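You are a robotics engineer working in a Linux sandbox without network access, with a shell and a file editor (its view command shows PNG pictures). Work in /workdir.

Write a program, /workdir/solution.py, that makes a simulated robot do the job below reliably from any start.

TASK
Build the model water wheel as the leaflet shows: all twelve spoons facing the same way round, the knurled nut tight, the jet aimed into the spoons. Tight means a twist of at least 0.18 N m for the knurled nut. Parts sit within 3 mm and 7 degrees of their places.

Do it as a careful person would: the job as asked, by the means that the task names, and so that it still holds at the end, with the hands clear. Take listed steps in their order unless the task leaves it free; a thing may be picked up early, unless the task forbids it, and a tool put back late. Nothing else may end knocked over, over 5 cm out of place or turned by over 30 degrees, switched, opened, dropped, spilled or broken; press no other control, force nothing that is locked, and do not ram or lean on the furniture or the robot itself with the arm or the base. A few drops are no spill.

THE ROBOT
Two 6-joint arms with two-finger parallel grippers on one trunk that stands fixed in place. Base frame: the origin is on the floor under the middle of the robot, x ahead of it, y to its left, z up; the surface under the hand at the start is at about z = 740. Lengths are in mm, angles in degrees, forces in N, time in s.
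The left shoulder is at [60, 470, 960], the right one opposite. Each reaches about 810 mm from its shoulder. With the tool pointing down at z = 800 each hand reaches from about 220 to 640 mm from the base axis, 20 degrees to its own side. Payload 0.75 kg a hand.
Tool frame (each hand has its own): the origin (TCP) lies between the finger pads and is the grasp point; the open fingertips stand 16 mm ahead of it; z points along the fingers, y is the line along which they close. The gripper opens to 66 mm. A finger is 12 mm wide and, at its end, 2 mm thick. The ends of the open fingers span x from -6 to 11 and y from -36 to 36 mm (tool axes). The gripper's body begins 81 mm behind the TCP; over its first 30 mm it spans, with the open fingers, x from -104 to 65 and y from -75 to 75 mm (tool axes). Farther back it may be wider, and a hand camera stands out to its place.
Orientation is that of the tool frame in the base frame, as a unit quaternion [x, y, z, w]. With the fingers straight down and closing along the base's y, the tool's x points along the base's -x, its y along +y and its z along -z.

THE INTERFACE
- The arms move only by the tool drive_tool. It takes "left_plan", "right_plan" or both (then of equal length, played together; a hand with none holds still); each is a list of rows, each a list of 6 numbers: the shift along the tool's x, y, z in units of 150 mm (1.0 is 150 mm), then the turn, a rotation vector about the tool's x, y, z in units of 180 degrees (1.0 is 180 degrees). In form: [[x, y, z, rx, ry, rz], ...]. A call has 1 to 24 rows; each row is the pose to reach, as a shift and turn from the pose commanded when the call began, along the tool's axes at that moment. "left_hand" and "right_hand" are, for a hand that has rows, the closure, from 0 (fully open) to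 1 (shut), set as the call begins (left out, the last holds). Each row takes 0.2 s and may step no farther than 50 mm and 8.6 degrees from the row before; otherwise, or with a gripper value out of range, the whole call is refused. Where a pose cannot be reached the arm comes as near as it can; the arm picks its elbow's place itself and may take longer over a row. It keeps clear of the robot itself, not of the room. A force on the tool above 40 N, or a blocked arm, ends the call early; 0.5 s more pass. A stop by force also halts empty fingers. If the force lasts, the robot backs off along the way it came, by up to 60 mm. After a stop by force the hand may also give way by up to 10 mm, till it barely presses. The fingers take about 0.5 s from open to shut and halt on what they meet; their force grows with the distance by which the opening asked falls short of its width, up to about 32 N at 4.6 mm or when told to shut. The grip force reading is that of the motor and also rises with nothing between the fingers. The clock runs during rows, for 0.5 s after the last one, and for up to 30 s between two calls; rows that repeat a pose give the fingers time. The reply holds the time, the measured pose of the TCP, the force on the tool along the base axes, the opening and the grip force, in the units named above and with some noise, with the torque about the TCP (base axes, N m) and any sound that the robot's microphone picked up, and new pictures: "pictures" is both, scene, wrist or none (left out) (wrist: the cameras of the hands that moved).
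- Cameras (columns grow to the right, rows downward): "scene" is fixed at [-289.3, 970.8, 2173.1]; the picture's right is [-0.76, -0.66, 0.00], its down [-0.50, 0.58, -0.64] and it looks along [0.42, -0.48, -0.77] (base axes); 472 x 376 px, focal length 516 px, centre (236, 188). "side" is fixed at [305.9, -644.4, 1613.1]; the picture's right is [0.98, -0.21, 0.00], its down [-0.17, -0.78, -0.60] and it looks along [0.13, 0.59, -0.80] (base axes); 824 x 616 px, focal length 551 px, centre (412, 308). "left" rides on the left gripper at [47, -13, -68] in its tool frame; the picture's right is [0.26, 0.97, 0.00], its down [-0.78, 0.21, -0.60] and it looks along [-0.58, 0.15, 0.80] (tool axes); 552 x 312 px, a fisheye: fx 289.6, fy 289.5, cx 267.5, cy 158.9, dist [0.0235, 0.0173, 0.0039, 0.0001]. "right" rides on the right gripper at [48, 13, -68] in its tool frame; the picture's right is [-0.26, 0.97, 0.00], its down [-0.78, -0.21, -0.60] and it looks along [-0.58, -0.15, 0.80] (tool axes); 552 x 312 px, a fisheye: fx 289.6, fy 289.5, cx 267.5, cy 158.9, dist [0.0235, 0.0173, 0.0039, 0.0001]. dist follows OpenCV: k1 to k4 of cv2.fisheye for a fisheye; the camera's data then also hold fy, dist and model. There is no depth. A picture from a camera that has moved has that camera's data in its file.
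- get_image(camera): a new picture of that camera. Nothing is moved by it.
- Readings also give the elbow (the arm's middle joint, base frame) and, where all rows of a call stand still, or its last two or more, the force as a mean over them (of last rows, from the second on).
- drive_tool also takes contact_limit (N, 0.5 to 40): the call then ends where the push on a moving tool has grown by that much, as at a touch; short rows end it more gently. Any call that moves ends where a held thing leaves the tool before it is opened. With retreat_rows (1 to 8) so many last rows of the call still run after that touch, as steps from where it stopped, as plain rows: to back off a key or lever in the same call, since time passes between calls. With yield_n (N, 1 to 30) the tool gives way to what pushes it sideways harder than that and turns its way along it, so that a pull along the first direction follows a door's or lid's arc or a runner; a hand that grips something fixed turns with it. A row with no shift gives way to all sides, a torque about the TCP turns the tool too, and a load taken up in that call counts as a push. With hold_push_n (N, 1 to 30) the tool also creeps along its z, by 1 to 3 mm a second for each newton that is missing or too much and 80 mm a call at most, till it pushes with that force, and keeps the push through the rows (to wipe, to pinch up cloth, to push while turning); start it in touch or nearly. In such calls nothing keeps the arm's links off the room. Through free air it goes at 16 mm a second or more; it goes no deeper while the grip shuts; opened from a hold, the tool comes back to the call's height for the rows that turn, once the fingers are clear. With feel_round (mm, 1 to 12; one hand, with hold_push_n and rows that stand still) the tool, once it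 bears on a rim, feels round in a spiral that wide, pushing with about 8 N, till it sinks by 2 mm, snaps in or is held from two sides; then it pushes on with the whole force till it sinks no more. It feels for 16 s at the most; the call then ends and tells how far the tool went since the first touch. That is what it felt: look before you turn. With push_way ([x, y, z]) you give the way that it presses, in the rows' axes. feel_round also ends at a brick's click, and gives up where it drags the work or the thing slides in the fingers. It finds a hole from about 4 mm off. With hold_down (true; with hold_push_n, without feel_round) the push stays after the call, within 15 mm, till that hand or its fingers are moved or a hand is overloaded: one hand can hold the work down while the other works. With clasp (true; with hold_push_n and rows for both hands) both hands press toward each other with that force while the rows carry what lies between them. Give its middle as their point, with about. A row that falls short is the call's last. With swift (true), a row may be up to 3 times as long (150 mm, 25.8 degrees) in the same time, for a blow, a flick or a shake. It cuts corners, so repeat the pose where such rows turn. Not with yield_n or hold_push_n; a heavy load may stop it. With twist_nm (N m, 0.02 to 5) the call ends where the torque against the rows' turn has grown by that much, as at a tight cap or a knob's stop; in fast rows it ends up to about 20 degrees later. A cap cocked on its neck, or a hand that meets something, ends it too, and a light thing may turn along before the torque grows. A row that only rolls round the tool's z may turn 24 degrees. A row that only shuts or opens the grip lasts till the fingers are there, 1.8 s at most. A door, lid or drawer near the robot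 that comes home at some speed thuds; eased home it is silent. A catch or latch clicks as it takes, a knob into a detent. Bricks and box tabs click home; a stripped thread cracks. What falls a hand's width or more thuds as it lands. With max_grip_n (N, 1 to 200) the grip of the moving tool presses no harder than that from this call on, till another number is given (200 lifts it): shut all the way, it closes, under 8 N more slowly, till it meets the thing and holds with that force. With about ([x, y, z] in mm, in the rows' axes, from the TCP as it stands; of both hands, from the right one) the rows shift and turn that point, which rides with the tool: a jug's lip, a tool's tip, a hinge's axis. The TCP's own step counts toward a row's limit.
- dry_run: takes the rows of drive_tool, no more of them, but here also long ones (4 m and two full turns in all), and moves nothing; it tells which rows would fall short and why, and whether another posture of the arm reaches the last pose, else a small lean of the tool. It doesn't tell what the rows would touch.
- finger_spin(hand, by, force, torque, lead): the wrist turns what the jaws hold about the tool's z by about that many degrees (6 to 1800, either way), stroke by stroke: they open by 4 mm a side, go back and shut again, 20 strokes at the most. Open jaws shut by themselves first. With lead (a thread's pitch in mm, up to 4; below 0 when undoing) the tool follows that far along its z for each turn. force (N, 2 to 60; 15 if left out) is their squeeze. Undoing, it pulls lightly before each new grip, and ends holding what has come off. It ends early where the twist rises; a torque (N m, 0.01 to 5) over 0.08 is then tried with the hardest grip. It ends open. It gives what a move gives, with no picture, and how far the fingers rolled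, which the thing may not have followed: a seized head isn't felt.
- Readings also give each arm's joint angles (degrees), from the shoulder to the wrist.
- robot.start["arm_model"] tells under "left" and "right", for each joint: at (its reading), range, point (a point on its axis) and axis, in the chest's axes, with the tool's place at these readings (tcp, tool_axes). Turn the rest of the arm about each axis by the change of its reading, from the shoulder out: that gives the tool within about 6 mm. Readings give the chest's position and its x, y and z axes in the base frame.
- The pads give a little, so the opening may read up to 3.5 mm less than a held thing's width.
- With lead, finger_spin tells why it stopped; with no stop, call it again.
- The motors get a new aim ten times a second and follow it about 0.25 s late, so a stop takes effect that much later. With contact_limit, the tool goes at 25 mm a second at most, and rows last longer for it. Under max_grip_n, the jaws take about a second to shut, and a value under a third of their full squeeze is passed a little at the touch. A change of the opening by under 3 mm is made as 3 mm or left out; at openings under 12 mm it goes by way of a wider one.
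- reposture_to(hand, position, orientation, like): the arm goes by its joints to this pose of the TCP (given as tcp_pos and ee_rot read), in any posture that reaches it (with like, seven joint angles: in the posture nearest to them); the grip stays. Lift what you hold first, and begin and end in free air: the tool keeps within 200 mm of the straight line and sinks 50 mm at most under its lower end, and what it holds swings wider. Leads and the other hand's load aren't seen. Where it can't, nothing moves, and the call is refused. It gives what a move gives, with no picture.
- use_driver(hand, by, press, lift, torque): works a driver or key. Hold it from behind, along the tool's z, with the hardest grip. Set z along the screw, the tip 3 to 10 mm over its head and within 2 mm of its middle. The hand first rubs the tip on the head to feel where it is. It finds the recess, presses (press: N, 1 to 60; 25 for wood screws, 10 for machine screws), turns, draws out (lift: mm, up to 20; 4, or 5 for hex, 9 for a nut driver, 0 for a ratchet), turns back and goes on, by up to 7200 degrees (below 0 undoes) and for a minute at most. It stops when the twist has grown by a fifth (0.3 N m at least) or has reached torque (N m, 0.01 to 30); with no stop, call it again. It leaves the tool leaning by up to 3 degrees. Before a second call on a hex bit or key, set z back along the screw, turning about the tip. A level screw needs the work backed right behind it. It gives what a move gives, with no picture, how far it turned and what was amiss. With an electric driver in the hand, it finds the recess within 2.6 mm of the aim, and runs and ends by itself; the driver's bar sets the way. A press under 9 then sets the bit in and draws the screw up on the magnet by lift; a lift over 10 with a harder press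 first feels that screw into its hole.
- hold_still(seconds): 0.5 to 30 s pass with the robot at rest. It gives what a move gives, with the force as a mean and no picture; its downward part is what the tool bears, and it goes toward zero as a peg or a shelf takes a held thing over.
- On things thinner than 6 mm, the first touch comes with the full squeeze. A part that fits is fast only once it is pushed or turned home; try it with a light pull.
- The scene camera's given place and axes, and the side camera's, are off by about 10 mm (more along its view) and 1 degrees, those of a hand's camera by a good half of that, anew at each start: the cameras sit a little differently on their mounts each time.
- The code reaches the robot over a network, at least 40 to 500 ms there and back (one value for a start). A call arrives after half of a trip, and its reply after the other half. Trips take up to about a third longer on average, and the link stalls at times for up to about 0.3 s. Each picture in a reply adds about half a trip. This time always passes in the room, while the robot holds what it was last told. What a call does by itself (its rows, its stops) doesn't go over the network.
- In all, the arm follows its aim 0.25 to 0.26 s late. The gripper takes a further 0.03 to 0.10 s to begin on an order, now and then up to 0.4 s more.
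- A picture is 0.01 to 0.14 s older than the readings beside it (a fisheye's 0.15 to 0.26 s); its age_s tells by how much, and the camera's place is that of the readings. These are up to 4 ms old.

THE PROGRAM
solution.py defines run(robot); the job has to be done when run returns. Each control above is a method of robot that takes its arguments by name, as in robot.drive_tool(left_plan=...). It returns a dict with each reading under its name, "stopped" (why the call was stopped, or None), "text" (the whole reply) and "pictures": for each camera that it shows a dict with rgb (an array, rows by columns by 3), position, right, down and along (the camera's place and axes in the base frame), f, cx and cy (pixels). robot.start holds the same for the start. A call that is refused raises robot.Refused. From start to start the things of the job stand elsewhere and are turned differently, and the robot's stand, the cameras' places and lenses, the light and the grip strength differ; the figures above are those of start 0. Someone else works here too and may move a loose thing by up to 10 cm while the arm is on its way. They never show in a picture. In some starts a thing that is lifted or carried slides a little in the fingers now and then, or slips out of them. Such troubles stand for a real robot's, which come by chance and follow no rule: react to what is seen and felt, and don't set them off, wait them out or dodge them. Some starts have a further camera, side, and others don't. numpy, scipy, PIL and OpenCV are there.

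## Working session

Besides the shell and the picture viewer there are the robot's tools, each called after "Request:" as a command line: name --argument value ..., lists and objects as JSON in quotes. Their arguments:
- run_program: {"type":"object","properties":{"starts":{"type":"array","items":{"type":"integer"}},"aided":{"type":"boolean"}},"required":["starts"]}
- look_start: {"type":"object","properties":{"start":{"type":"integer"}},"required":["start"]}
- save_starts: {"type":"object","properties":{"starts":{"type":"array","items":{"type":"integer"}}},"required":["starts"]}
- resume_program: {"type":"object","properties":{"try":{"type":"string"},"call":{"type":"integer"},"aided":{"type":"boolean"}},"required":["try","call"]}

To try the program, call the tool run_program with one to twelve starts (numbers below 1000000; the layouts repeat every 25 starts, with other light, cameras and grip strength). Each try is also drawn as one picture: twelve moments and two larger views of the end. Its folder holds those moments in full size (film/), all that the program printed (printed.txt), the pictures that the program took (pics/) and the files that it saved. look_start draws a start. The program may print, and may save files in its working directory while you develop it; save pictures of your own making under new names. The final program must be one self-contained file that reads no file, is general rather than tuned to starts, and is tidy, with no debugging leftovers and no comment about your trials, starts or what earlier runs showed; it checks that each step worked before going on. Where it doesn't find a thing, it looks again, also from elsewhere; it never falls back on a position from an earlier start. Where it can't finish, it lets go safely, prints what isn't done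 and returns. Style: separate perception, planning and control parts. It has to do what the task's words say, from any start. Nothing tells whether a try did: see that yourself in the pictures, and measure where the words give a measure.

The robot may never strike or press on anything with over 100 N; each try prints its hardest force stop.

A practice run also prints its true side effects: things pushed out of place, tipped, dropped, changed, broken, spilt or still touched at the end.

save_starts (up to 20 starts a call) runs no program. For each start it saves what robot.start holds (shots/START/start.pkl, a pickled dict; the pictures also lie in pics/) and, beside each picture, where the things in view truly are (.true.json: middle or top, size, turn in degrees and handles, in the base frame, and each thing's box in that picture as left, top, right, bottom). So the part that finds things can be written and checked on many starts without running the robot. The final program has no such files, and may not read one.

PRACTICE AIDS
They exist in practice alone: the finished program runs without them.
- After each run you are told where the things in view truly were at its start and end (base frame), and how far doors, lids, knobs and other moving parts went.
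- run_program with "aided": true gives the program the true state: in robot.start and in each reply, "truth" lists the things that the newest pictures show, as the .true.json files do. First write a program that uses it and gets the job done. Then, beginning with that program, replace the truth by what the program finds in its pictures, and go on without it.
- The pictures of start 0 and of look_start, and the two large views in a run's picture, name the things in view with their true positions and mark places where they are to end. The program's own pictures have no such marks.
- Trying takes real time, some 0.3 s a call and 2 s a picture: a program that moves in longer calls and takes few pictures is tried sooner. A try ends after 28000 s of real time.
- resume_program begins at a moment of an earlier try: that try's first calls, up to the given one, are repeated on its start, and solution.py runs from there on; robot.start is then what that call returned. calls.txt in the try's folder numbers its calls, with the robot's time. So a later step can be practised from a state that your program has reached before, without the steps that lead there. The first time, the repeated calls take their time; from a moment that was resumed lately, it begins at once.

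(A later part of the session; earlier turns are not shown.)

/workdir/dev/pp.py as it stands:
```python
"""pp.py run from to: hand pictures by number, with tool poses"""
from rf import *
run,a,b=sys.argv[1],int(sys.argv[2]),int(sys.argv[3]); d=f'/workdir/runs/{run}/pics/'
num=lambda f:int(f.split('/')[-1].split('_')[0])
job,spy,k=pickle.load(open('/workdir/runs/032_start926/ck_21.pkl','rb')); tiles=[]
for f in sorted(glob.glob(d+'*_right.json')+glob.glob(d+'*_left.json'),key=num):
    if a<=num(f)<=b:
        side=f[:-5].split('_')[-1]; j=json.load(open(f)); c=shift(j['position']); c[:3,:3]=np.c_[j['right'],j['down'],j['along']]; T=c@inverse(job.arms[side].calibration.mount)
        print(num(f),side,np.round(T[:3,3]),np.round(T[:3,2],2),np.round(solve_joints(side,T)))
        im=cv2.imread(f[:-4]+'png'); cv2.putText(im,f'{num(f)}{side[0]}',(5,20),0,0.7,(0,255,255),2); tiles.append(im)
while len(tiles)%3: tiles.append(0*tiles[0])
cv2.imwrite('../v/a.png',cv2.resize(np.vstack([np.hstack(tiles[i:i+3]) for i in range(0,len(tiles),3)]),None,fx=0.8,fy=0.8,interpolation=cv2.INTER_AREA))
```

View /workdir/v/a.png

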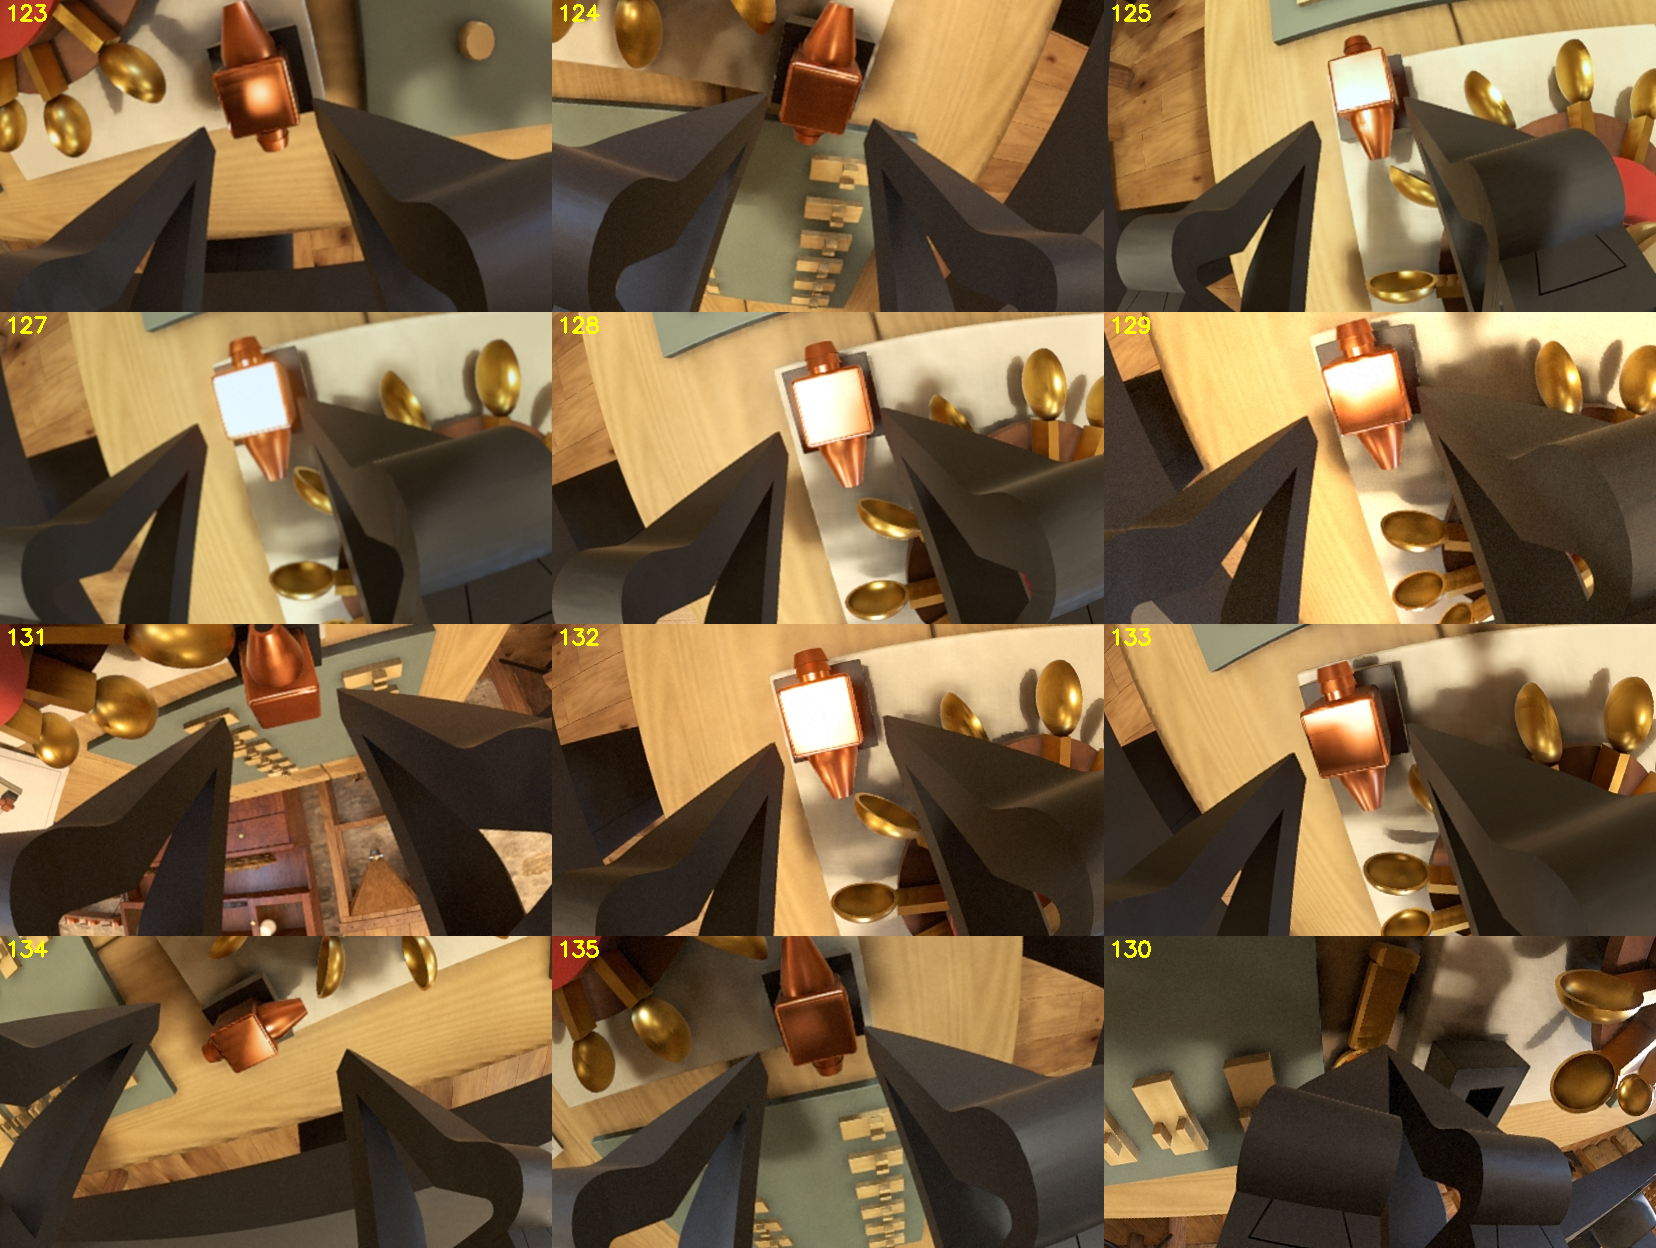

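View /workdir/runs/036_start130/film.png

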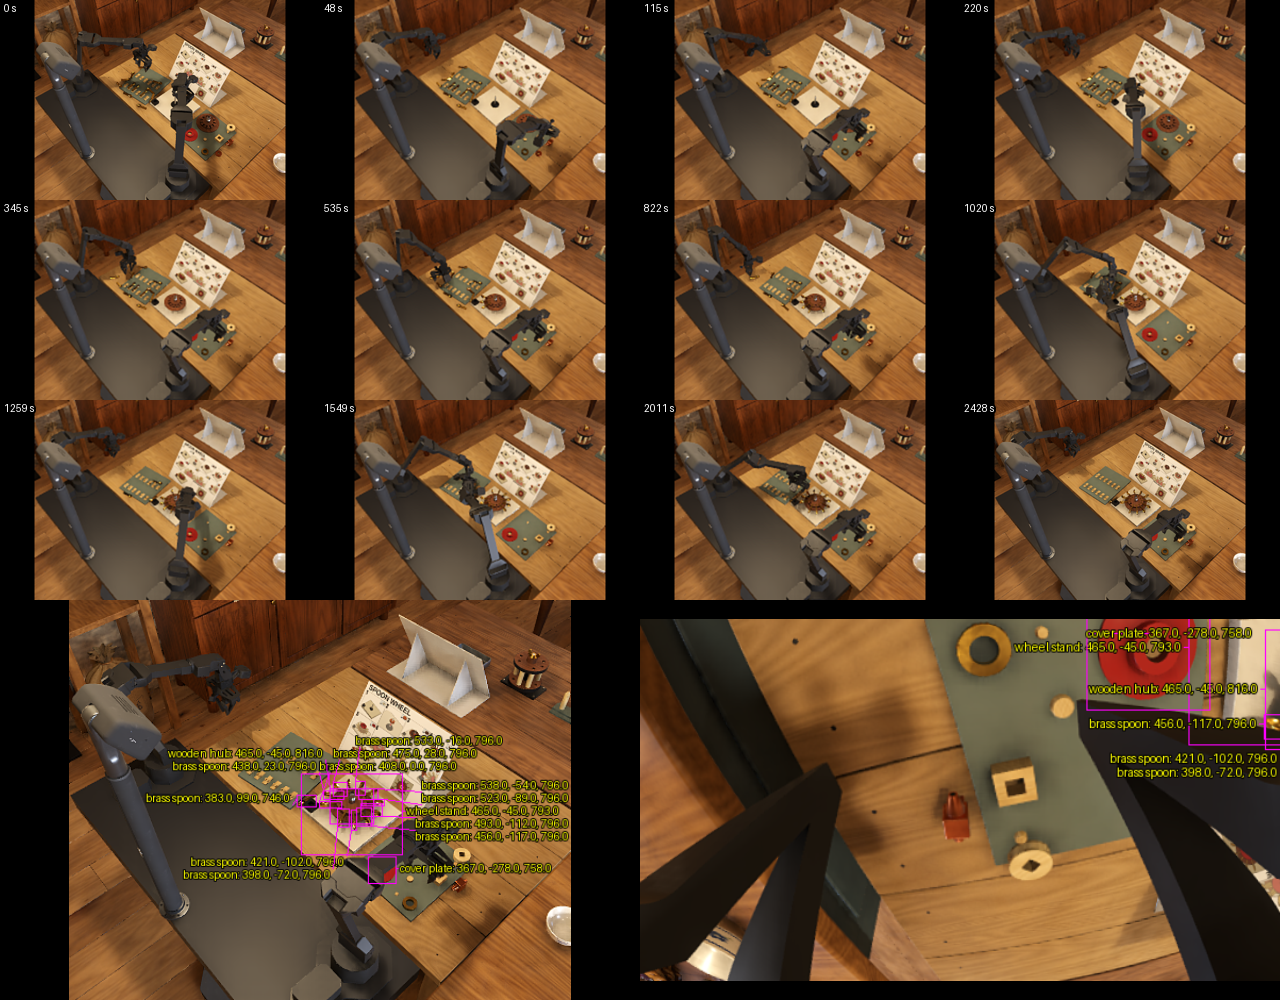

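```bash
cd /workdir; ls runs/036_start130/pics | grep png | wc -l; ls runs/036_start130/pics | grep png | sort -n | tail -70 | tr '\n' ' '; echo; head -3 runs/036_start130/calls.txt | cut -c1-200; tail -170 runs/036_start130/calls.txt | cut -c1-110 | awk 'NR%1==0' | head -10; cat src/62_grips.py; cat dev/rf.py; cat dev/main.py | head -120
```

```text
311
679_left.png 680_left.png 682_left.png 683_left.png 684_left.png 685_left.png 686_left.png 687_left.png 688_left.png 689_left.png 691_left.png 692_left.png 694_left.png 695_left.png 697_left.png 708_right.png 709_right.png 721_right.png 722_right.png 727_left.png 728_left.png 729_left.png 730_left.png 732_left.png 733_left.png 734_left.png 743_left.png 745_left.png 746_left.png 747_left.png 750_left.png 775_left.png 776_left.png 777_left.png 780_left.png 782_left.png 795_left.png 796_left.png 798_left.png 815_left.png 816_left.png 820_right.png 821_right.png 824_left.png 825_left.png 826_left.png 827_left.png 828_left.png 830_left.png 847_left.png 848_left.png 851_right.png 853_right.png 856_left.png 857_left.png 858_left.png 859_left.png 860_left.png 862_left.png 871_left.png 872_left.png 875_right.png 876_right.png 879_left.png 880_left.png 881_left.png 882_left.png 884_left.png 887_left.png 893_left.png 
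1 0.8 s reposture_to
2 5.4 s drive_tool
3 6.2 s reposture_to
671 1903.8 s drive_tool
672 1905.8 s drive_tool
673 1908.4 s drive_tool
674 1912.4 s drive_tool
675 1915.0 s drive_tool
676 1916.3 s drive_tool
677 1918.1 s drive_tool
678 1921.6 s drive_tool
679 1924.8 s drive_tool
680 1928.9 s drive_tool
# ----------------------------------------------------------------------------------------------------------------
# Planning: grips and seats
# ----------------------------------------------------------------------------------------------------------------

PINCH = np.array([3.6, 0.0, 15.15])
STAND_OFF, LIFT, HOVER = 30.0, 30.0, 14.0

# pose is that of the tool in the part's frame; gap is how far the fingers open to come and to go.
Grip = namedtuple('Grip', 'pose width gap cost')

# Where room is tight, the hand may come tilted or to one side of its grip: the part gives way as the fingers shut.
STRAIGHT = np.eye(4)
ASKEW = [turn_about(PINCH - 2 * UP, rx(tilt)) @ shift(0, aside, 0)
         for tilt, aside in itertools.product((0, -15, 15, -30, 30), (0, -1.5, 1.5, -3, 3))]

# A part goes down into its seat from so high (entry) above one of the poses, which are in the frame of the base.
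Seat = namedtuple('Seat', 'base poses entry')


def opening_for(width):
    return float(np.clip(width + 9, 14, FULL_GAP))


def pinches(frame, width, leans, depths, cost=0.0):
    """Grips that close along the frame's y, with the fingertips so deep beyond its origin."""
    return [Grip(frame @ ry(lean) @ rz(roll) @ shift(UP * depth - PINCH), width, opening_for(width),
                 cost + (wrap(lean, 180) / 60) ** 2 + 0.2 * (max(depths) - depth))
            for lean, roll, depth in itertools.product(leans, (0, 180), depths)]


def round_pinches(height, width, leans, depths, step=20, cost=0.0):
    return [grip for yaw in range(0, 360, step)
            for grip in pinches(shift(0, 0, height) @ rz(yaw) @ rx(180), width, leans, depths, cost)]


# Grips to turn the nut, to turn the hub by its sleeve, and to draw the stand by its axle; each in that thing's frame.
NUT_GRIPS = pinches(rx(180), 44.8, range(0, 41, 10), (1.5,))
SLEEVE_GRIPS = pinches(shift(0, 0, 44) @ rx(180), 23.6, range(0, 41, 10), (3.0,))
AXLE_GRIPS = round_pinches(55, 11.8, (15, 30), (3.0,))

# The fingertips set down on the origin.
PRESS_GRIPS = round_pinches(0, 0, (0, 15, 30), (0.0,), 30)


def spoon_grips():
    grips, leans = [], range(-45, 46, 15)
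    for x in (4, 9, 14, 20, 26, 32, 37):
        cost = ((x - 26) / 35) ** 2
        for turn in (90, 270):
            grips += pinches(shift(x, 0, 0) @ rx(turn), STEM_HEIGHT, leans, (2.5, 0.5), cost)
        for turn in (0, 180):
            grips += pinches(shift(x, 0, 0) @ rx(turn), 12 if x == 4 else STEM_WIDTH, leans, (2.5, -2.0), cost)
    return grips


def nozzle_grips():
    return (pinches(shift(0, 0, 16) @ rx(180), 25, range(0, 360, 10), (5.0, -3.0))
            + pinches(shift(0, 0, 6.4) @ rx(90), 44.8, range(0, 360, 20), (3.0,), 0.5)
            + [grip for yaw in (0, 90)
               for grip in pinches(shift(0, 0, -10) @ rz(yaw), 18.1, range(-100, 101, 20), (2.0,), 0.5)])


def approach_points(gap):
    """Points of the hand, and of the way of its fingertips and its palm as it comes from its stand-off."""
    tips = (FINGER_RINGS[0, :4] - UP * np.arange(5, STAND_OFF + 6, 5)[:, None, None]).reshape(-1, 3)
    ways = [apply(pose, tips) for pose in finger_poses(gap)] + [PALM.points - STAND_OFF * UP]
    return np.concatenate([hand_points(gap)] + ways)


@cache
def grips_of(shape):
    """The grips of a shape in which the hand meets it with the fingertips alone."""
    upright, any_way = range(0, 61, 15), range(0, 181, 15)
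    grips = {WASHER: lambda: round_pinches(0, 40, any_way, (2.0, 0.0)),
             NUT: lambda: round_pinches(0, 44.8, any_way, (3.0, 0.5)),
             PULLEY: lambda: round_pinches(0, 54, any_way, (5.0,)),
             COVER: lambda: round_pinches(10, 47.6, upright, (2.5, 0.0)),
             HUB: lambda: (round_pinches(60, 16.5, upright, (4.0,), 90)
                           + round_pinches(44, 23.6, upright, (3.0,), cost=1.0)),
             SPOON: spoon_grips, NOZZLE: nozzle_grips}[shape]()
    return [grip for grip in grips if shape.distances(apply(grip.pose, approach_points(grip.gap))).min() > 2
            and shape.distances(apply(grip.pose, finger_points(grip.width))).min() > -0.7]


@cache
def seat_of(shape):
    def level(height, step, flips=(0, 180)):
        return np.array([shift(0, 0, height) @ rz(yaw) @ rx(flip) for yaw in range(0, 360, step) for flip in flips])

    slots = [rz(360 / SLOTS * k) @ shift(ROOT_RADIUS, 0, SLOT_FLOOR + STEM_HEIGHT / 2) for k in range(SLOTS)]
    return {WASHER: Seat(STAND, level(BOSS_TOP + WASHER_HEIGHT / 2, 15), AXLE_TOP - BOSS_TOP),
            HUB: Seat(STAND, level(BOSS_TOP + WASHER_HEIGHT, 15, [0]), AXLE_TOP - BOSS_TOP - WASHER_HEIGHT),
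            SPOON: Seat(HUB, np.array(slots), DRUM_TOP - SLOT_FLOOR),
            COVER: Seat(HUB, level(DRUM_TOP, 15, [0]), HUB_TOP - DRUM_TOP),
            NUT: Seat(HUB, level(THREAD_START + NUT_HEIGHT / 2, 15), HUB_TOP - THREAD_START),
            PULLEY: Seat(HUB, level(THREAD_TOP + PULLEY_HEIGHT / 2, 90), HUB_TOP - THREAD_TOP),
            NOZZLE: Seat(STAND, np.array([shift(*SOCKET, SOCKET_TOP + 0.6) @ rz(-90)]), PEG_LENGTH)}[shape]


def root_cost(grip):
    """How far a grip of a spoon is from one that leaves the root free, and in the camera's sight."""
    tip, along = apply(grip.pose, PINCH), grip.pose[:3, 2]
    if not (19 < tip[0] < 41 and tip[2] < 4.5 and along[2] < -0.6):
        return np.inf
    unseen = grip.pose[0, 0] > 0
    return ((tip[0] - 26) / 7) ** 2 + 0.5 * max(tip[2] + 1, 0) + 10 * max(along[0] + 0.15, 0) + 12 * unseen
from main import *
@cache
def index(run,side):
    fs=sorted(glob.glob(f'/workdir/runs/{run}/pics/*_{side}.json'),key=lambda f:int(f.split('/')[-1].split('_')[0])); J=[json.load(open(f)) for f in fs]
    return fs,np.array([[*j['position'],*np.multiply(j['along'],100)] for j in J])
@cache
def clock(run):
    fs=sorted(glob.glob(f'/workdir/runs/{run}/pics/*.json'),key=lambda f:int(f.split('/')[-1].split('_')[0])); N=[int(f.split('/')[-1].split('_')[0]) for f in fs]
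    n=max(int(f.split('/')[-1][1:5]) for f in glob.glob(f'/workdir/runs/{run}/o*.jpg')); return [0,n],[0,max(N)]
def restore(run,v):
    if v.rgb is None:
        fs,P=index(run,v.calibration.side); c=tool_pose(v.calibration.side,v.joints)@v.calibration.mount
        d=np.linalg.norm(P-np.r_[c[:3,3],100*c[:3,2]],axis=1); N=np.array([int(f.split('/')[-1].split('_')[0]) for f in fs])
        k=np.argmin(d+0.02*abs(N-np.interp(v.n,*clock(run)))); v.file=fs[k][:-4]+'png'
        v.rgb=np.ascontiguousarray(cv2.imread(v.file)[...,::-1]); v.locate()
    return v
def refits(run,test=lambda n,tag,thing:True):
    f=open(f'/workdir/runs/{run}/refits.pkl','rb')
    while True:
        try: n,tag,views,thing,sd,others,pivot,fd=pickle.load(f)
        except EOFError: return
        if test(n,tag,thing): yield n,tag,[restore(run,v) for v in views],thing,sd,others,pivot,fd
import importlib.util
def raw(name,file):
    import ast
    t=ast.parse(open(glob.glob(f'/workdir/src/{file}*')[0]).read()); d=[x for x in t.body if getattr(x,'name','')==name]
    exec(compile(ast.Module(d,[]),name,'exec'),vars(lib)); return getattr(lib,name)
for _n in ('refit','refit_loose','refit_held','either_way','refit_seated','refit_base','filled_slots'): globals()[_n]=raw(_n,'58')
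"""dev runner: the real Job with logging, snapshots, checkpoints. RESUME='run_dir/ck_x.pkl' resumes."""
from lib import *
import lib, copyreg, traceback, resource
def _shape(name,k): return [v for v in vars(lib).values() if isinstance(v,Shape) and v.name==name][k]
def _red(sh):
    same=[v for v in vars(lib).values() if isinstance(v,Shape) and v.name==sh.name]; return _shape,(sh.name,[id(v) for v in same].index(id(sh)))
copyreg.pickle(Shape,_red)
View.__getstate__=lambda s:{**s.__dict__,'tensors':{},'rgb':None,'free':None}
View.__copy__=lambda s:(lambda v:(v.__dict__.update(s.__dict__),v)[1])(View.__new__(View))
from t9 import wdesc
class Spy:
    def __init__(s,r): s.r=r; s.start=r.start; s.n=0; s.last=r.start; s.seen=None
    def __getstate__(s): return {'n':s.n}
    def __setstate__(s,d): s.__dict__.update(d)
    def __getattr__(s,name):
        if name.startswith('__') or name=='r': raise AttributeError(name)
        if name=='Refused': return s.r.Refused
        def f(**k):
            rep=getattr(s.r,name)(**k); s.n+=1; s.last=rep; s.seen=rep.get('truth') or s.seen
            for w in ('thud','crack','click'):
                if w in rep['text']: log('SOUND',w)
            return rep
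        return f
S=[None]
def log(*a):
    with open('log.txt','a') as f: print(S[0].n if S[0] else 0,*[np.round(x,1) if isinstance(x,np.ndarray) else f'{x:.2f}' if isinstance(x,float) else x for x in a],file=f)
def patch(owner,name):
    def deco(f):
        old=getattr(owner,name); setattr(owner,name,lambda *a,**k:f(old,*a,**k))
    return deco
def caller(skip=('<lambda>','_')):
    return [f.name for f in traceback.extract_stack()[:-1] if '/src/' in f.filename and f.name not in ('<genexpr>','<listcomp>')][-1]
@patch(Arm,'view_of')
def _(old,s,reply):
    v=old(s,reply); v.n=S[0].n; return v
DEPTH=[0]
def record(tag,views,thing,f,others,t,extra='',sd=None):
    st=np.r_[f.centre-thing.centre,step_between(thing.pose,f.pose)[3:]]
    log(' ',tag,thing.shape.name,views[-1].calibration.side[0],len(views),'m',float(f.merit),st,extra,f'{time.process_time()-t:.1f}s')
    if not glob.glob(f'o{S[0].n:04d}_{tag}_{thing.shape.name}*'): cv2.imwrite(f'o{S[0].n:04d}_{tag}_{thing.shape.name}.jpg',overlay(views[-1],f.pieces(),1.5,[o for o in others if o is not thing]),[1,80])
    with open('refits.pkl','ab') as o: pickle.dump((S[0].n,tag,views,thing,sd,list(others),None,f),o)
def deep(old,*a,**k):
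    DEPTH[0]+=1
    try: return old(*a,**k)
    finally: DEPTH[0]-=1
LAST=[None]
@patch(lib,'refit')
def _(old,views,thing,sd,others,pivot=None):
    t=time.process_time(); f=old(views,thing,sd,others,pivot); LAST[0]=f
    if not DEPTH[0]: record(caller().replace('refit_',''),views,thing,f,others,t,sd=sd)
    return f
@patch(lib,'refit_loose')
def _(old,views,part,scene):
    t=time.process_time(); f=deep(old,views,part,scene); record('loose',views,part,f,scene.without(part),t); return f
@patch(lib,'refit_held')
def _(old,view,shape,grip,others):
    t=time.process_time(); f=deep(old,view,shape,grip,others); bare=copy.copy(view); bare.blinds=[]
    record('held',[bare],Thing(shape,view.tool@inverse(grip.pose)),f,others,t,f'gap {view.gap:.1f}',sd=grip); return f
@patch(lib,'either_way')
def _(old,views,part,fit,others):
    t=time.process_time(); top=not DEPTH[0]; f,lead=deep(old,views,part,fit,others); LAST[0]=lead
    if top: record('offered',views,part,f,others,t,f'lead {lead:.0f}')
    return f,lead
@patch(lib,'refit_seated')
def _(old,views,shape,goal,scene):
    t=time.process_time(); f,lead=deep(old,views,shape,goal,scene); record('seated',views,Thing(shape,goal),f,scene.without(*scene.at_place(shape,goal)),t,f'lead {LAST[0]:.0f}'+' OFF'*bool(lead==-np.inf)); return f,lead
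@patch(lib,'refit_base')
def _(old,views,base,scene):
    t=time.process_time(); p=deep(old,views,base,scene); f=LAST[0]
    if p is not None: m=f.merit; f=f.at(p); f.merit=m
    record('base',views,base.at(base.pose),f,scene.without(base),t,'LOST'*(p is None)); return p
@patch(lib,'refit_mat')
def _(old,views,mat,scene):
    p=deep(old,views,mat,scene)
    if p is not mat.pose: log('! mat',mat.shape.name,step_between(mat.pose,p))
    return p
@patch(lib,'filled_slots')
def _(old,signs,before):
    r=old(signs,before); pic=lambda b:''.join('.X'[int(x)] for x in b)
    if (r!=before).any() or (signs*(2*r-1)<-0.2).any(): log('  CENSUS',pic(before),pic(r),signs)
    return r
@patch(Planner,'way')
def _(old,s,shape,*a,**k):
    t=time.process_time(); w=old(s,shape,*a,**k); log('  way',caller()[4:],wdesc(shape,w),f'{time.process_time()-t:.1f}s'); return w
@patch(Crew,'shut')
def _(old,s,arm,grip,*a):
    try: old(s,arm,grip,*a)
    finally: log('  shut',arm.side[0],'gap',float(arm.gap),'of',grip.width)
@patch(Crew,'reach')
def _(old,s,arm,goal):
    try: old(s,arm,goal)
    finally: log('  reach',step_between(arm.pose,goal))
@patch(Crew,'lower')
def _(old,s,arm,goal,entry):
    follow=arm.follow; out=[]
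    def f(aims,*a,**k):
        r=follow(aims,*a,**k); d=apply(inverse(goal),(arm.pose@arm.load.pose)[:3,3]); out.append(('o' if len(aims)>12 else '')+f'{d[0]:.1f},{d[1]:.1f},{(arm.pose@arm.load.pose-goal)[2,3]:.1f}'); return r
    arm.follow=f
    try:
        ok=old(s,arm,goal,entry)
        return ok
    finally: del arm.follow; log('  lower',' '.join(out))
@patch(Crew,'turn_wheel')
def _(old,s,hub,angle): log('  turn_wheel',angle); return old(s,hub,angle)
@patch(Crew,'draw_stand')
def _(old,s,arm,stand,move):
    p=stand.place.copy(); old(s,arm,stand,move); log('! draw',move,stand.place-p)
@patch(Crew,'drag')
def _(old,s,arm,part,drag):
    follow=arm.follow; out=[]
    def f(aims,*a,**k):
        r=follow(aims,*a,**k); out.append(str(np.round((arm.pose-drag.tool)[:3,3],1))); return r
    arm.follow=f; c=part.centre
    try: old(s,arm,part,drag)
    finally: del arm.follow; log('! drag',arm.side[0],c,drag.move,'cost',float(drag.cost),' '.join(out[2:4]),'->',part.centre-c)
@patch(Crew,'put_down')
def _(old,s,arm): log('  put_down'); return old(s,arm)
@patch(Arm,'twist_about')
def _(old,s,p):
    t=old(s,p); TW.append(f'{t*100:.0f}'); return t
```

```bash
cd /workdir/dev; export OMP_NUM_THREADS=1 OPENBLAS_NUM_THREADS=1; python3 pp.py 036_start130 679 750; sed -n 120,200p main.py
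```

```text
679 left [317. 289. 866.] [-0.24  0.15 -0.96] [-35.  14. 113.  -1.  70.   9.]
680 left [314.  63. 873.] [ 0.08 -0.12 -0.99] [-58.  25.  91.   1.  55. -90.]
682 left [385. 171. 872.] [ 0.25 -0.2  -0.95] [ -43.   15.  111.    3.   36. -103.]
683 left [425. 288. 875.] [-0.02  0.01 -1.  ] [-26.  19. 101.  -0.  61. -95.]
684 left [451. 394. 876.] [ 0.15 -0.02 -0.99] [-11.  12. 112.   1.  47. -87.]
685 left [343. 541. 866.] [ 0.18  0.04 -0.98] [  14.   -5.  137.   -1.   37. -160.]
686 left [470. 518. 857.] [ 0.47  0.04 -0.88] [   7.    9.  126.   -3.   16. -162.]
687 left [571. 375. 857.] [ 0.54 -0.11 -0.83] [ -10.   24.  105.   -2.   18. -163.]
688 left [396. 311. 859.] [ 0.36 -0.17 -0.92] [ -25.    4.  131.   -1.   21. -165.]
689 left [434.  97. 857.] [ 0.39 -0.39 -0.84] [ -45.   25.  103.    1.   19. -161.]
691 left [502. 215. 879.] [ 0.19 -0.14 -0.97] [-29.  27.  87.  -2.  52. 106.]
692 left [457. 498. 878.] [ 0.14 -0.02 -0.99] [  5.  12. 112.  -3.  48.  98.]
694 left [387. 132. 803.] [-0.   -0.5  -0.87] [-36.  29. 107. -46.  34. -77.]
695 left [373. 116. 821.] [ 0.16 -0.18 -0.97] [-49.  27. 101.   0.  38. -82.]
697 left [409. 115. 793.] [-0.27 -0.08 -0.96] [-40.  47.  70. -14.  73. -54.]
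708 right [465. -69. 898.] [ 0.01  0.53 -0.85] [ 36.  34.  76.  31.  53. 100.]
709 right [432. -49. 908.] [ 0.14  0.2  -0.97] [48. 35. 68.  2. 63. 81.]
721 right [463. -54. 886.] [ 0.21  0.04 -0.98] [  48.   44.   57.   -8.   70. -120.]
722 right [409. -40. 886.] [ 0.68  0.04 -0.73] [  63.   33.   87.  -52.   49. -149.]
727 left [387. 133. 808.] [ 0.   -0.5  -0.86] [-36.  28. 108. -46.  34. -77.]
728 left [369. 117. 823.] [ 0.16 -0.18 -0.97] [-49.  26. 102.   0.  38. -83.]
729 left [375. 109. 843.] [ 0.16 -0.17 -0.97] [ -49.   26.   99.    0.   42. -123.]
730 left [417. 164. 858.] [-0.   -0.5  -0.86] [ -30.   23.  104.  -39.   44. -156.]
732 left [353. 162. 860.] [-0.   -0.5  -0.86] [-35.  15. 117. -43.  37.   4.]
733 left [391. 131. 800.] [ 0.   -0.5  -0.87] [-36.  30. 106. -46.  34. -77.]
734 left [374. 113. 819.] [ 0.16 -0.18 -0.97] [-49.  27. 101.   0.  38. -82.]
743 left [406.  98. 820.] [-0.02  0.01 -1.  ] [ -47.   41.   75.   -0.   66. -126.]
745 left [394. 115. 817.] [-0.03  0.02 -1.  ] [-47.  38.  81.  -0.  63.  -1.]
746 left [382. 112. 817.] [-0.02  0.01 -1.  ] [-48.  37.  83.  -1.  62.  -0.]
747 left [403. 112. 819.] [-0.02  0.01 -1.  ] [-46.  39.  79.  -0.  64. 126.]
750 left [425. 113. 792.] [-0.07 -0.09 -0.99] [-42.  43.  77.  -7.  60. -35.]
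    t=old(s,p); TW.append(f'{t*100:.0f}'); return t
TW=[]
@patch(Job,'check_nut')
def _(old,s,*a):
    g=old(s,*a); log('  nut gap',float(g),'twists',' '.join(TW)); TW.clear(); return g
@patch(lib,'find')
def _(old,views,shape,*a,**k):
    t=time.process_time(); f=old(views,shape,*a,**k); log('  find',shape.name,' '.join(f'{x.merit:.2f}' for x in f),f[0].centre if len(f)==1 else '',f'{time.process_time()-t:.0f}s'); return f
@patch(Job,'choose')
def _(old,s,shape,*a):
    part,way=old(s,shape,*a); log('  chose',shape.name,part.centre); return part,way
@patch(Job,'recover')
def _(old,s,trouble,**k):
    log('TROUBLE',trouble,*([] if isinstance(trouble,Trouble) else ['EXC']+traceback.format_exception(trouble)[-3:]))
    if S[0] and S[0].seen: pickle.dump(S[0].seen,open(f'truth{S[0].n}.pkl','wb'))
    return old(s,trouble,**k)
def start(robot,resume=None,upto=99,spoons=13):
    skip=False
    if resume:
        job,spy,index=pickle.load(open('/workdir/runs/'+resume,'rb')); spy.r=robot; spy.start=spy.last=robot.start; spy.seen=None
    else: spy=Spy(robot); job=Job(spy); index=0
    job.planner.__dict__.setdefault('tried',[]); job.__dict__.setdefault('twists',[])
    S[0]=spy; steps=job.steps(); t0=time.time()
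    for k,(name,step) in list(enumerate(steps))[index:upto]:
        if 3<k<17 and (skip or k-3>spoons): continue
        log('STEP',k,name,f'{time.time()-t0:.0f}s')
        try: ok=job.persist(name,step)
        except Exception: log(traceback.format_exc()); print(traceback.format_exc()[-600:]); ok=False
        skip|=not ok
        if not ok:
            log('FAILED',name); print('NOT DONE',name); job.persist(*steps[-1])
            if k<4: break
        pickle.dump((job,spy,k+1),open(f'ck_{k+1}.pkl','wb'))
    log('END',f'cpu {time.process_time():.0f}s wall {time.time()-t0:.0f}s mem {resource.getrusage(0).ru_maxrss//1024}MB')
@patch(Crew,'lift')
def _(old,s,arm,height):
    follow=arm.follow; p=arm.pose; out=[]
    def f(aims,*a,**k):
        r=follow(aims,*a,**k); out.append(str(np.round((arm.pose-p)[:3,3]-height*UP,1))); return r
    arm.follow=f
    try: old(s,arm,height)
    finally: del arm.follow; log('  lift',float(height),*out)
```

View /workdir/v/a.png

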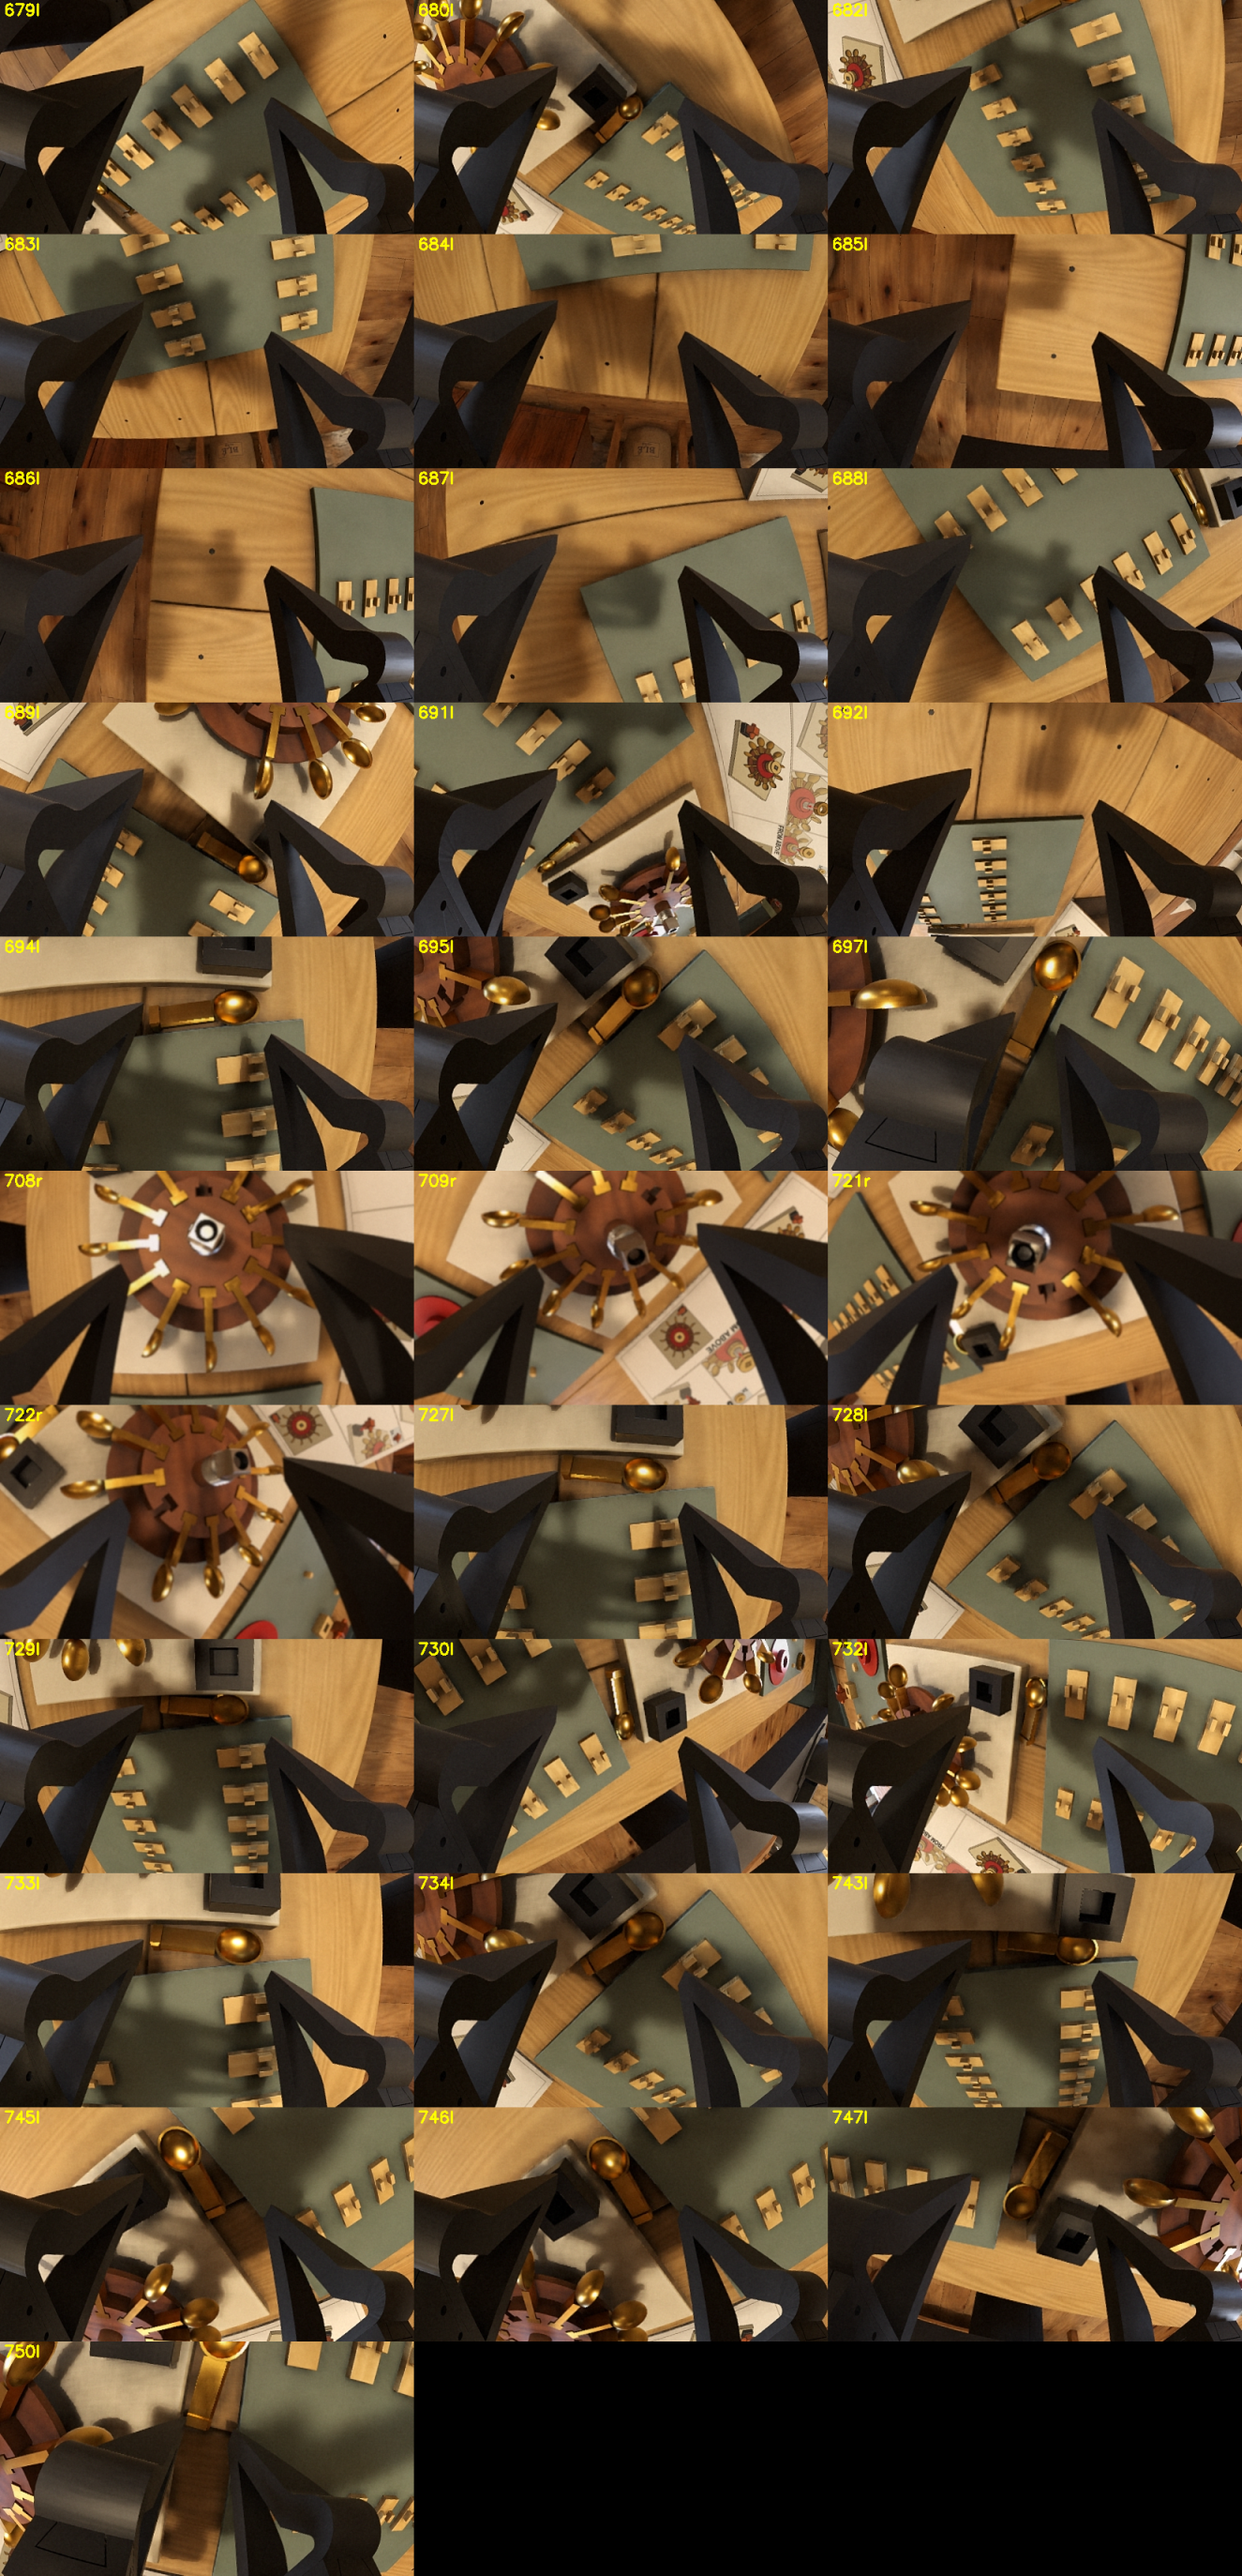

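```bash
cd /workdir/dev; export OMP_NUM_THREADS=1 OPENBLAS_NUM_THREADS=1; sed -i 's/fx=0.8,fy=0.8/fx=float(os.environ.get("F",0.8)),fy=float(os.environ.get("F",0.8))/; s/^from rf import \*/from rf import *\nimport os/' pp.py; ls ../runs/036_start130/pics | grep png | sort -n | awk -F_ '$1>540 && $1<680' | tr '\n' ' '; cat dry.py; cat lib.py | head -40; cat go.sh
```

```text
549_right.png 551_right.png 552_right.png 559_right.png 563_left.png 564_left.png 572_left.png 573_left.png 574_left.png 575_left.png 577_left.png 582_left.png 586_left.png 588_right.png 590_right.png 600_right.png 603_right.png 604_right.png 606_right.png 607_right.png 608_right.png 610_right.png 611_left.png 613_left.png 624_left.png 626_left.png 628_right.png 630_right.png 639_right.png 640_right.png 641_right.png 648_right.png 652_right.png 654_right.png 655_right.png 656_right.png 657_right.png 658_right.png 659_right.png 660_right.png 661_right.png 662_right.png 663_right.png 664_right.png 665_right.png 666_right.png 667_right.png 668_right.png 670_right.png 671_right.png 673_left.png 674_left.png 675_left.png 676_left.png 677_left.png 678_left.png 679_left.png """dry run of the whole Job with an ideal robot and no perception"""
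import os; os.chdir('/tmp')
from main import *
import main
OUT=[]; main.log=lambda *a:OUT.append(' '.join(str(np.round(x,1) if isinstance(x,(np.ndarray,float)) else x) for x in a))
class Fake:
    class Refused(Exception): pass
    def __init__(s,C):
        s.cmd={k:shift(330,-300*INWARD[k],1000)@pointing(0,0,0) for k in OTHER}; s.gap={k:66. for k in OTHER}; s.width=dict(s.gap); s.n=s.rows=s.pics=0; s.job=None; s.hits=[]
        s.start=s.reply(); s.start['pictures']={k:(lambda c:dict(position=c[:3,3],right=c[:3,0],down=c[:3,1],along=c[:3,2]))(s.meas(k)@C[k].mount) for k in OTHER}
    def meas(s,k):
        j=solve_joints(k,s.cmd[k]); m=s.job.arms[k].load.shape.mass if s.job and s.job.arms[k].load else 0; return tool_pose(k,j+sag_and_friction(k,j,m)[0])
    def reply(s):
        s.n+=1; r={'stopped':None,'text':''}
        for k in OTHER:
            p=s.meas(k); r.update({k+'_tcp_pos':p[:3,3],k+'_ee_rot':Rotation.from_matrix(p[:3,:3]).as_quat(),k+'_finger_gap':s.gap[k],k+'_contact_force':[0,0,0],k+'_ft_torque':[0,0,0]})
        return r
    def drive_tool(s,**a):
        for k in OTHER:
            if k+'_plan' in a:
                rows=[s.cmd[k]@nudge(np.array(r)*ROW_UNITS) for r in a[k+'_plan']]; assert len(rows)<=24; s.rows+=len(rows)
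                J=solve_joints(k,np.array(rows)); lo=np.array([-175,-104,2,-175,3,-175]); hi=np.array([175,70,178,175,126,175])
                if not np.all((J>lo)&(J<hi)): main.log('!RANGE',k,J.min(0),J.max(0))
                s.cmd[k]=rows[-1]; s.gap[k]=66*(1-a[k+'_hand']) if a[k+'_hand']<1 else s.width[k]
        s.pics+=a.get('pictures')=='wrist'
        return s.reply()
    def reposture_to(s,hand,position,like,orientation):
        s.cmd[hand]=shift(position); s.cmd[hand][:3,:3]=Rotation.from_quat(orientation).as_matrix(); return s.reply()
    def hold_still(s,seconds): return s.reply()
    def get_image(s,camera): return s.reply()
class V:
    def __init__(s,arm): s.calibration=arm.calibration; s.tool=arm.pose
Arm.view_of=lambda s,r:V(s)
Crew.check_base=Crew.check_part=lambda *a,**k:None
Crew.check_load=lambda *a:True
lib.refit_seated=lambda v,sh,g,s:(Thing(sh,g),np.inf); lib.refit=lambda v,t,*a:t; lib.either_way=lambda v,t,*a:(t,np.inf); lib.refit_square=lambda v,h,s:h.pose
@patch(Crew,'shut')
def _(old,s,arm,grip,*a): arm.robot.width[arm.side]=grip.width; return old(s,arm,grip,*a)
def check_nut(s,nut,view,sunk):
    h=max(apply(inverse(nut.base.pose),nut.place)[2]-sunk,43.85); nut.pose=nut.base.pose@shift(0,0,h); F.tight=h<43.9; return h-43.85
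Job.check_nut=check_nut
Arm.twist_about=lambda s,p:F.tight*(0.3 if s.gap>20 else -0.3)
@patch(Crew,'move')
def _(old,s,arm,pose,*a,**k):
    if arm.load is not None and arm.load.shape.mass>0.1 or arm.load is not None and arm.load.shape is COVER:
        r=plan_route(s.scene,arm,arm.calibration.joints(pose),s.obstacles(arm)) or []; P=[arm.joints]+r
        t=max([angle_between((arm.calibration.tool(j)@arm.load.pose)[:3,2],UP) for a_,b_ in zip(P,P[1:]) for j in np.linspace(a_,b_,20)],default=0)
        if t>20: main.log('!TILT',arm.load.shape.name,round(t))
    return old(s,arm,pose,*a,**k)
@patch(Crew,'drag')
def _(old,s,arm,part,drag): p=part.pose; old(s,arm,part,drag); part.pose=shift(0.7*drag.move)@p
for st in map(int,sys.argv[1:]):
    _,C,sc,P=load_scene(st); F=Fake(C); F.tight=False; job=Job(F); F.job=job; OUT.clear(); t=time.time()
    for k in C: job.arms[k].calibration.errors=C[k].errors
    job.scene.__dict__.update(sc.__dict__); job.stand_home=sc.all(STAND)[0].place.copy(); job.search=lambda *a:False; done=[]; lib.ATTEMPTS=3; lib.print=lambda *a:main.log('!',*a)
    for name,step in job.steps()[1:]:
        main.log('STEP',name,F.n)
        if name=='check the spoons' and len(job.scene.seated(SPOON))<12: continue
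        if not job.persist(name,step): main.log('!FAILED',name)
    open(f'/workdir/v/dry{st}.txt','w').write('\n'.join(OUT))
    print(st,f'{time.time()-t:.0f}s calls {F.n} rows {F.rows} pics {F.pics} turns',sum('turn_wheel' in l for l in OUT),'; '.join(dict.fromkeys(l for l in OUT if l[0]=='!'))[:400],flush=True)
import sys,glob,pickle,time,json,os
sys.path[:0]=['/workdir/dev','/workdir']
for _f in sorted(glob.glob('/workdir/src/*.py')): exec(compile(open(_f).read(),_f,'exec'))
from mont import montage
np.set_printoptions(suppress=True,linewidth=200,precision=2)
def load_survey(s):
    f=sorted(glob.glob(f'/workdir/runs/*_start{s}/survey.pkl'))[-1]; out,mounts=pickle.load(open(f,'rb'))
    C={k:Calibration(k,m) for k,m in mounts.items()}
    V=[View(o['picture'],C[o['side']],o['joints'],o['gap']) for o in out]
    return V,C,out
def bright(rgb,g=0.75): return (255*(rgb[...,::-1]/255.)**g).astype(np.uint8)
def overlay(v,things,scale=2,others=()):
    im=cv2.resize(bright(v.rgb),None,fx=scale,fy=scale,interpolation=cv2.INTER_CUBIC)
    for t in things:
        for p in trace_edges(v,t,others).pixels: cv2.circle(im,tuple(np.round(((p+0.5)*scale-0.5)*16).astype(int)),10,(255,255,0),-1,cv2.LINE_AA,4)
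    return im
def closeup(v,things,P,half,size=400,others=(),draw=True):
    z=unit(P-v.place); x=unit(np.cross(v.pose[:3,1],z)); y=np.cross(z,x); g=np.linspace(-half,half,size)
    m=v.pixels(P+g[None,:,None]*x+g[:,None,None]*y).astype(np.float32)
    im=bright(cv2.remap(v.rgb,m,None,cv2.INTER_LANCZOS4))
    for t in things if draw else ():
        d=trace_edges(v,t,others).points-v.place; d=d*(np.linalg.norm(P-v.place)/(d@z))[:,None]
        for p in (np.c_[d@x,d@y]+half)/(2*half)*(size-1): cv2.circle(im,tuple(np.round(p*16).astype(int)),12,(255,255,0),-1,cv2.LINE_AA,4)
    return im
def mosaic(V,z=750,step=1.5,xr=(200,760),yr=(-620,620)):
    x,y=np.meshgrid(np.arange(xr[1],xr[0],-step),np.arange(yr[1],yr[0],-step),indexing='ij'); P=np.stack([x,y,0*x+z],-1); acc=0;n=0
    for v in V:
        px=v.pixels(P); d=P-v.place; w=v.shows(px)*(-unit(d)[...,2])**6; acc=acc+sample(v.rgb,px)*w[...,None]; n=n+w
    return bright(acc/(n[...,None]+1e-9))
def load_cal(s):
    V,C,out=load_survey(s); e,P=pickle.load(open(f'/workdir/v/cal{s}.pkl','rb'))
    for k in C: C[k].errors,C[k].wood=e[k]
    for v in V: v.locate()
    W=[Thing(a,p) for a,p in zip((RACK,TRAY,STAND),P)]
    T={}
    for o in out:
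        for t in o['truth']: T[(t['name'],tuple(t['centre'])) if 'spoon' in t['name'] else t['name']]=t
    return V,C,W,T
SH={k.name:k for k in(RACK,TRAY,STAND,*LOOKS)}
def load_leaf(s): return Thing(LEAFLET,pickle.load(open(f'/workdir/v/leaf{s}.pkl','rb')))
#!/bin/bash
# go.sh [resume ck] [upto]
printf "import sys; sys.path[:0]=['/workdir/dev']\nfrom main import start\ndef run(robot): start(robot,%s,%s)\n" "$([ -n "$1" ] && echo "'$1'" || echo None)" "${2:-99}" > /workdir/solution.py
```

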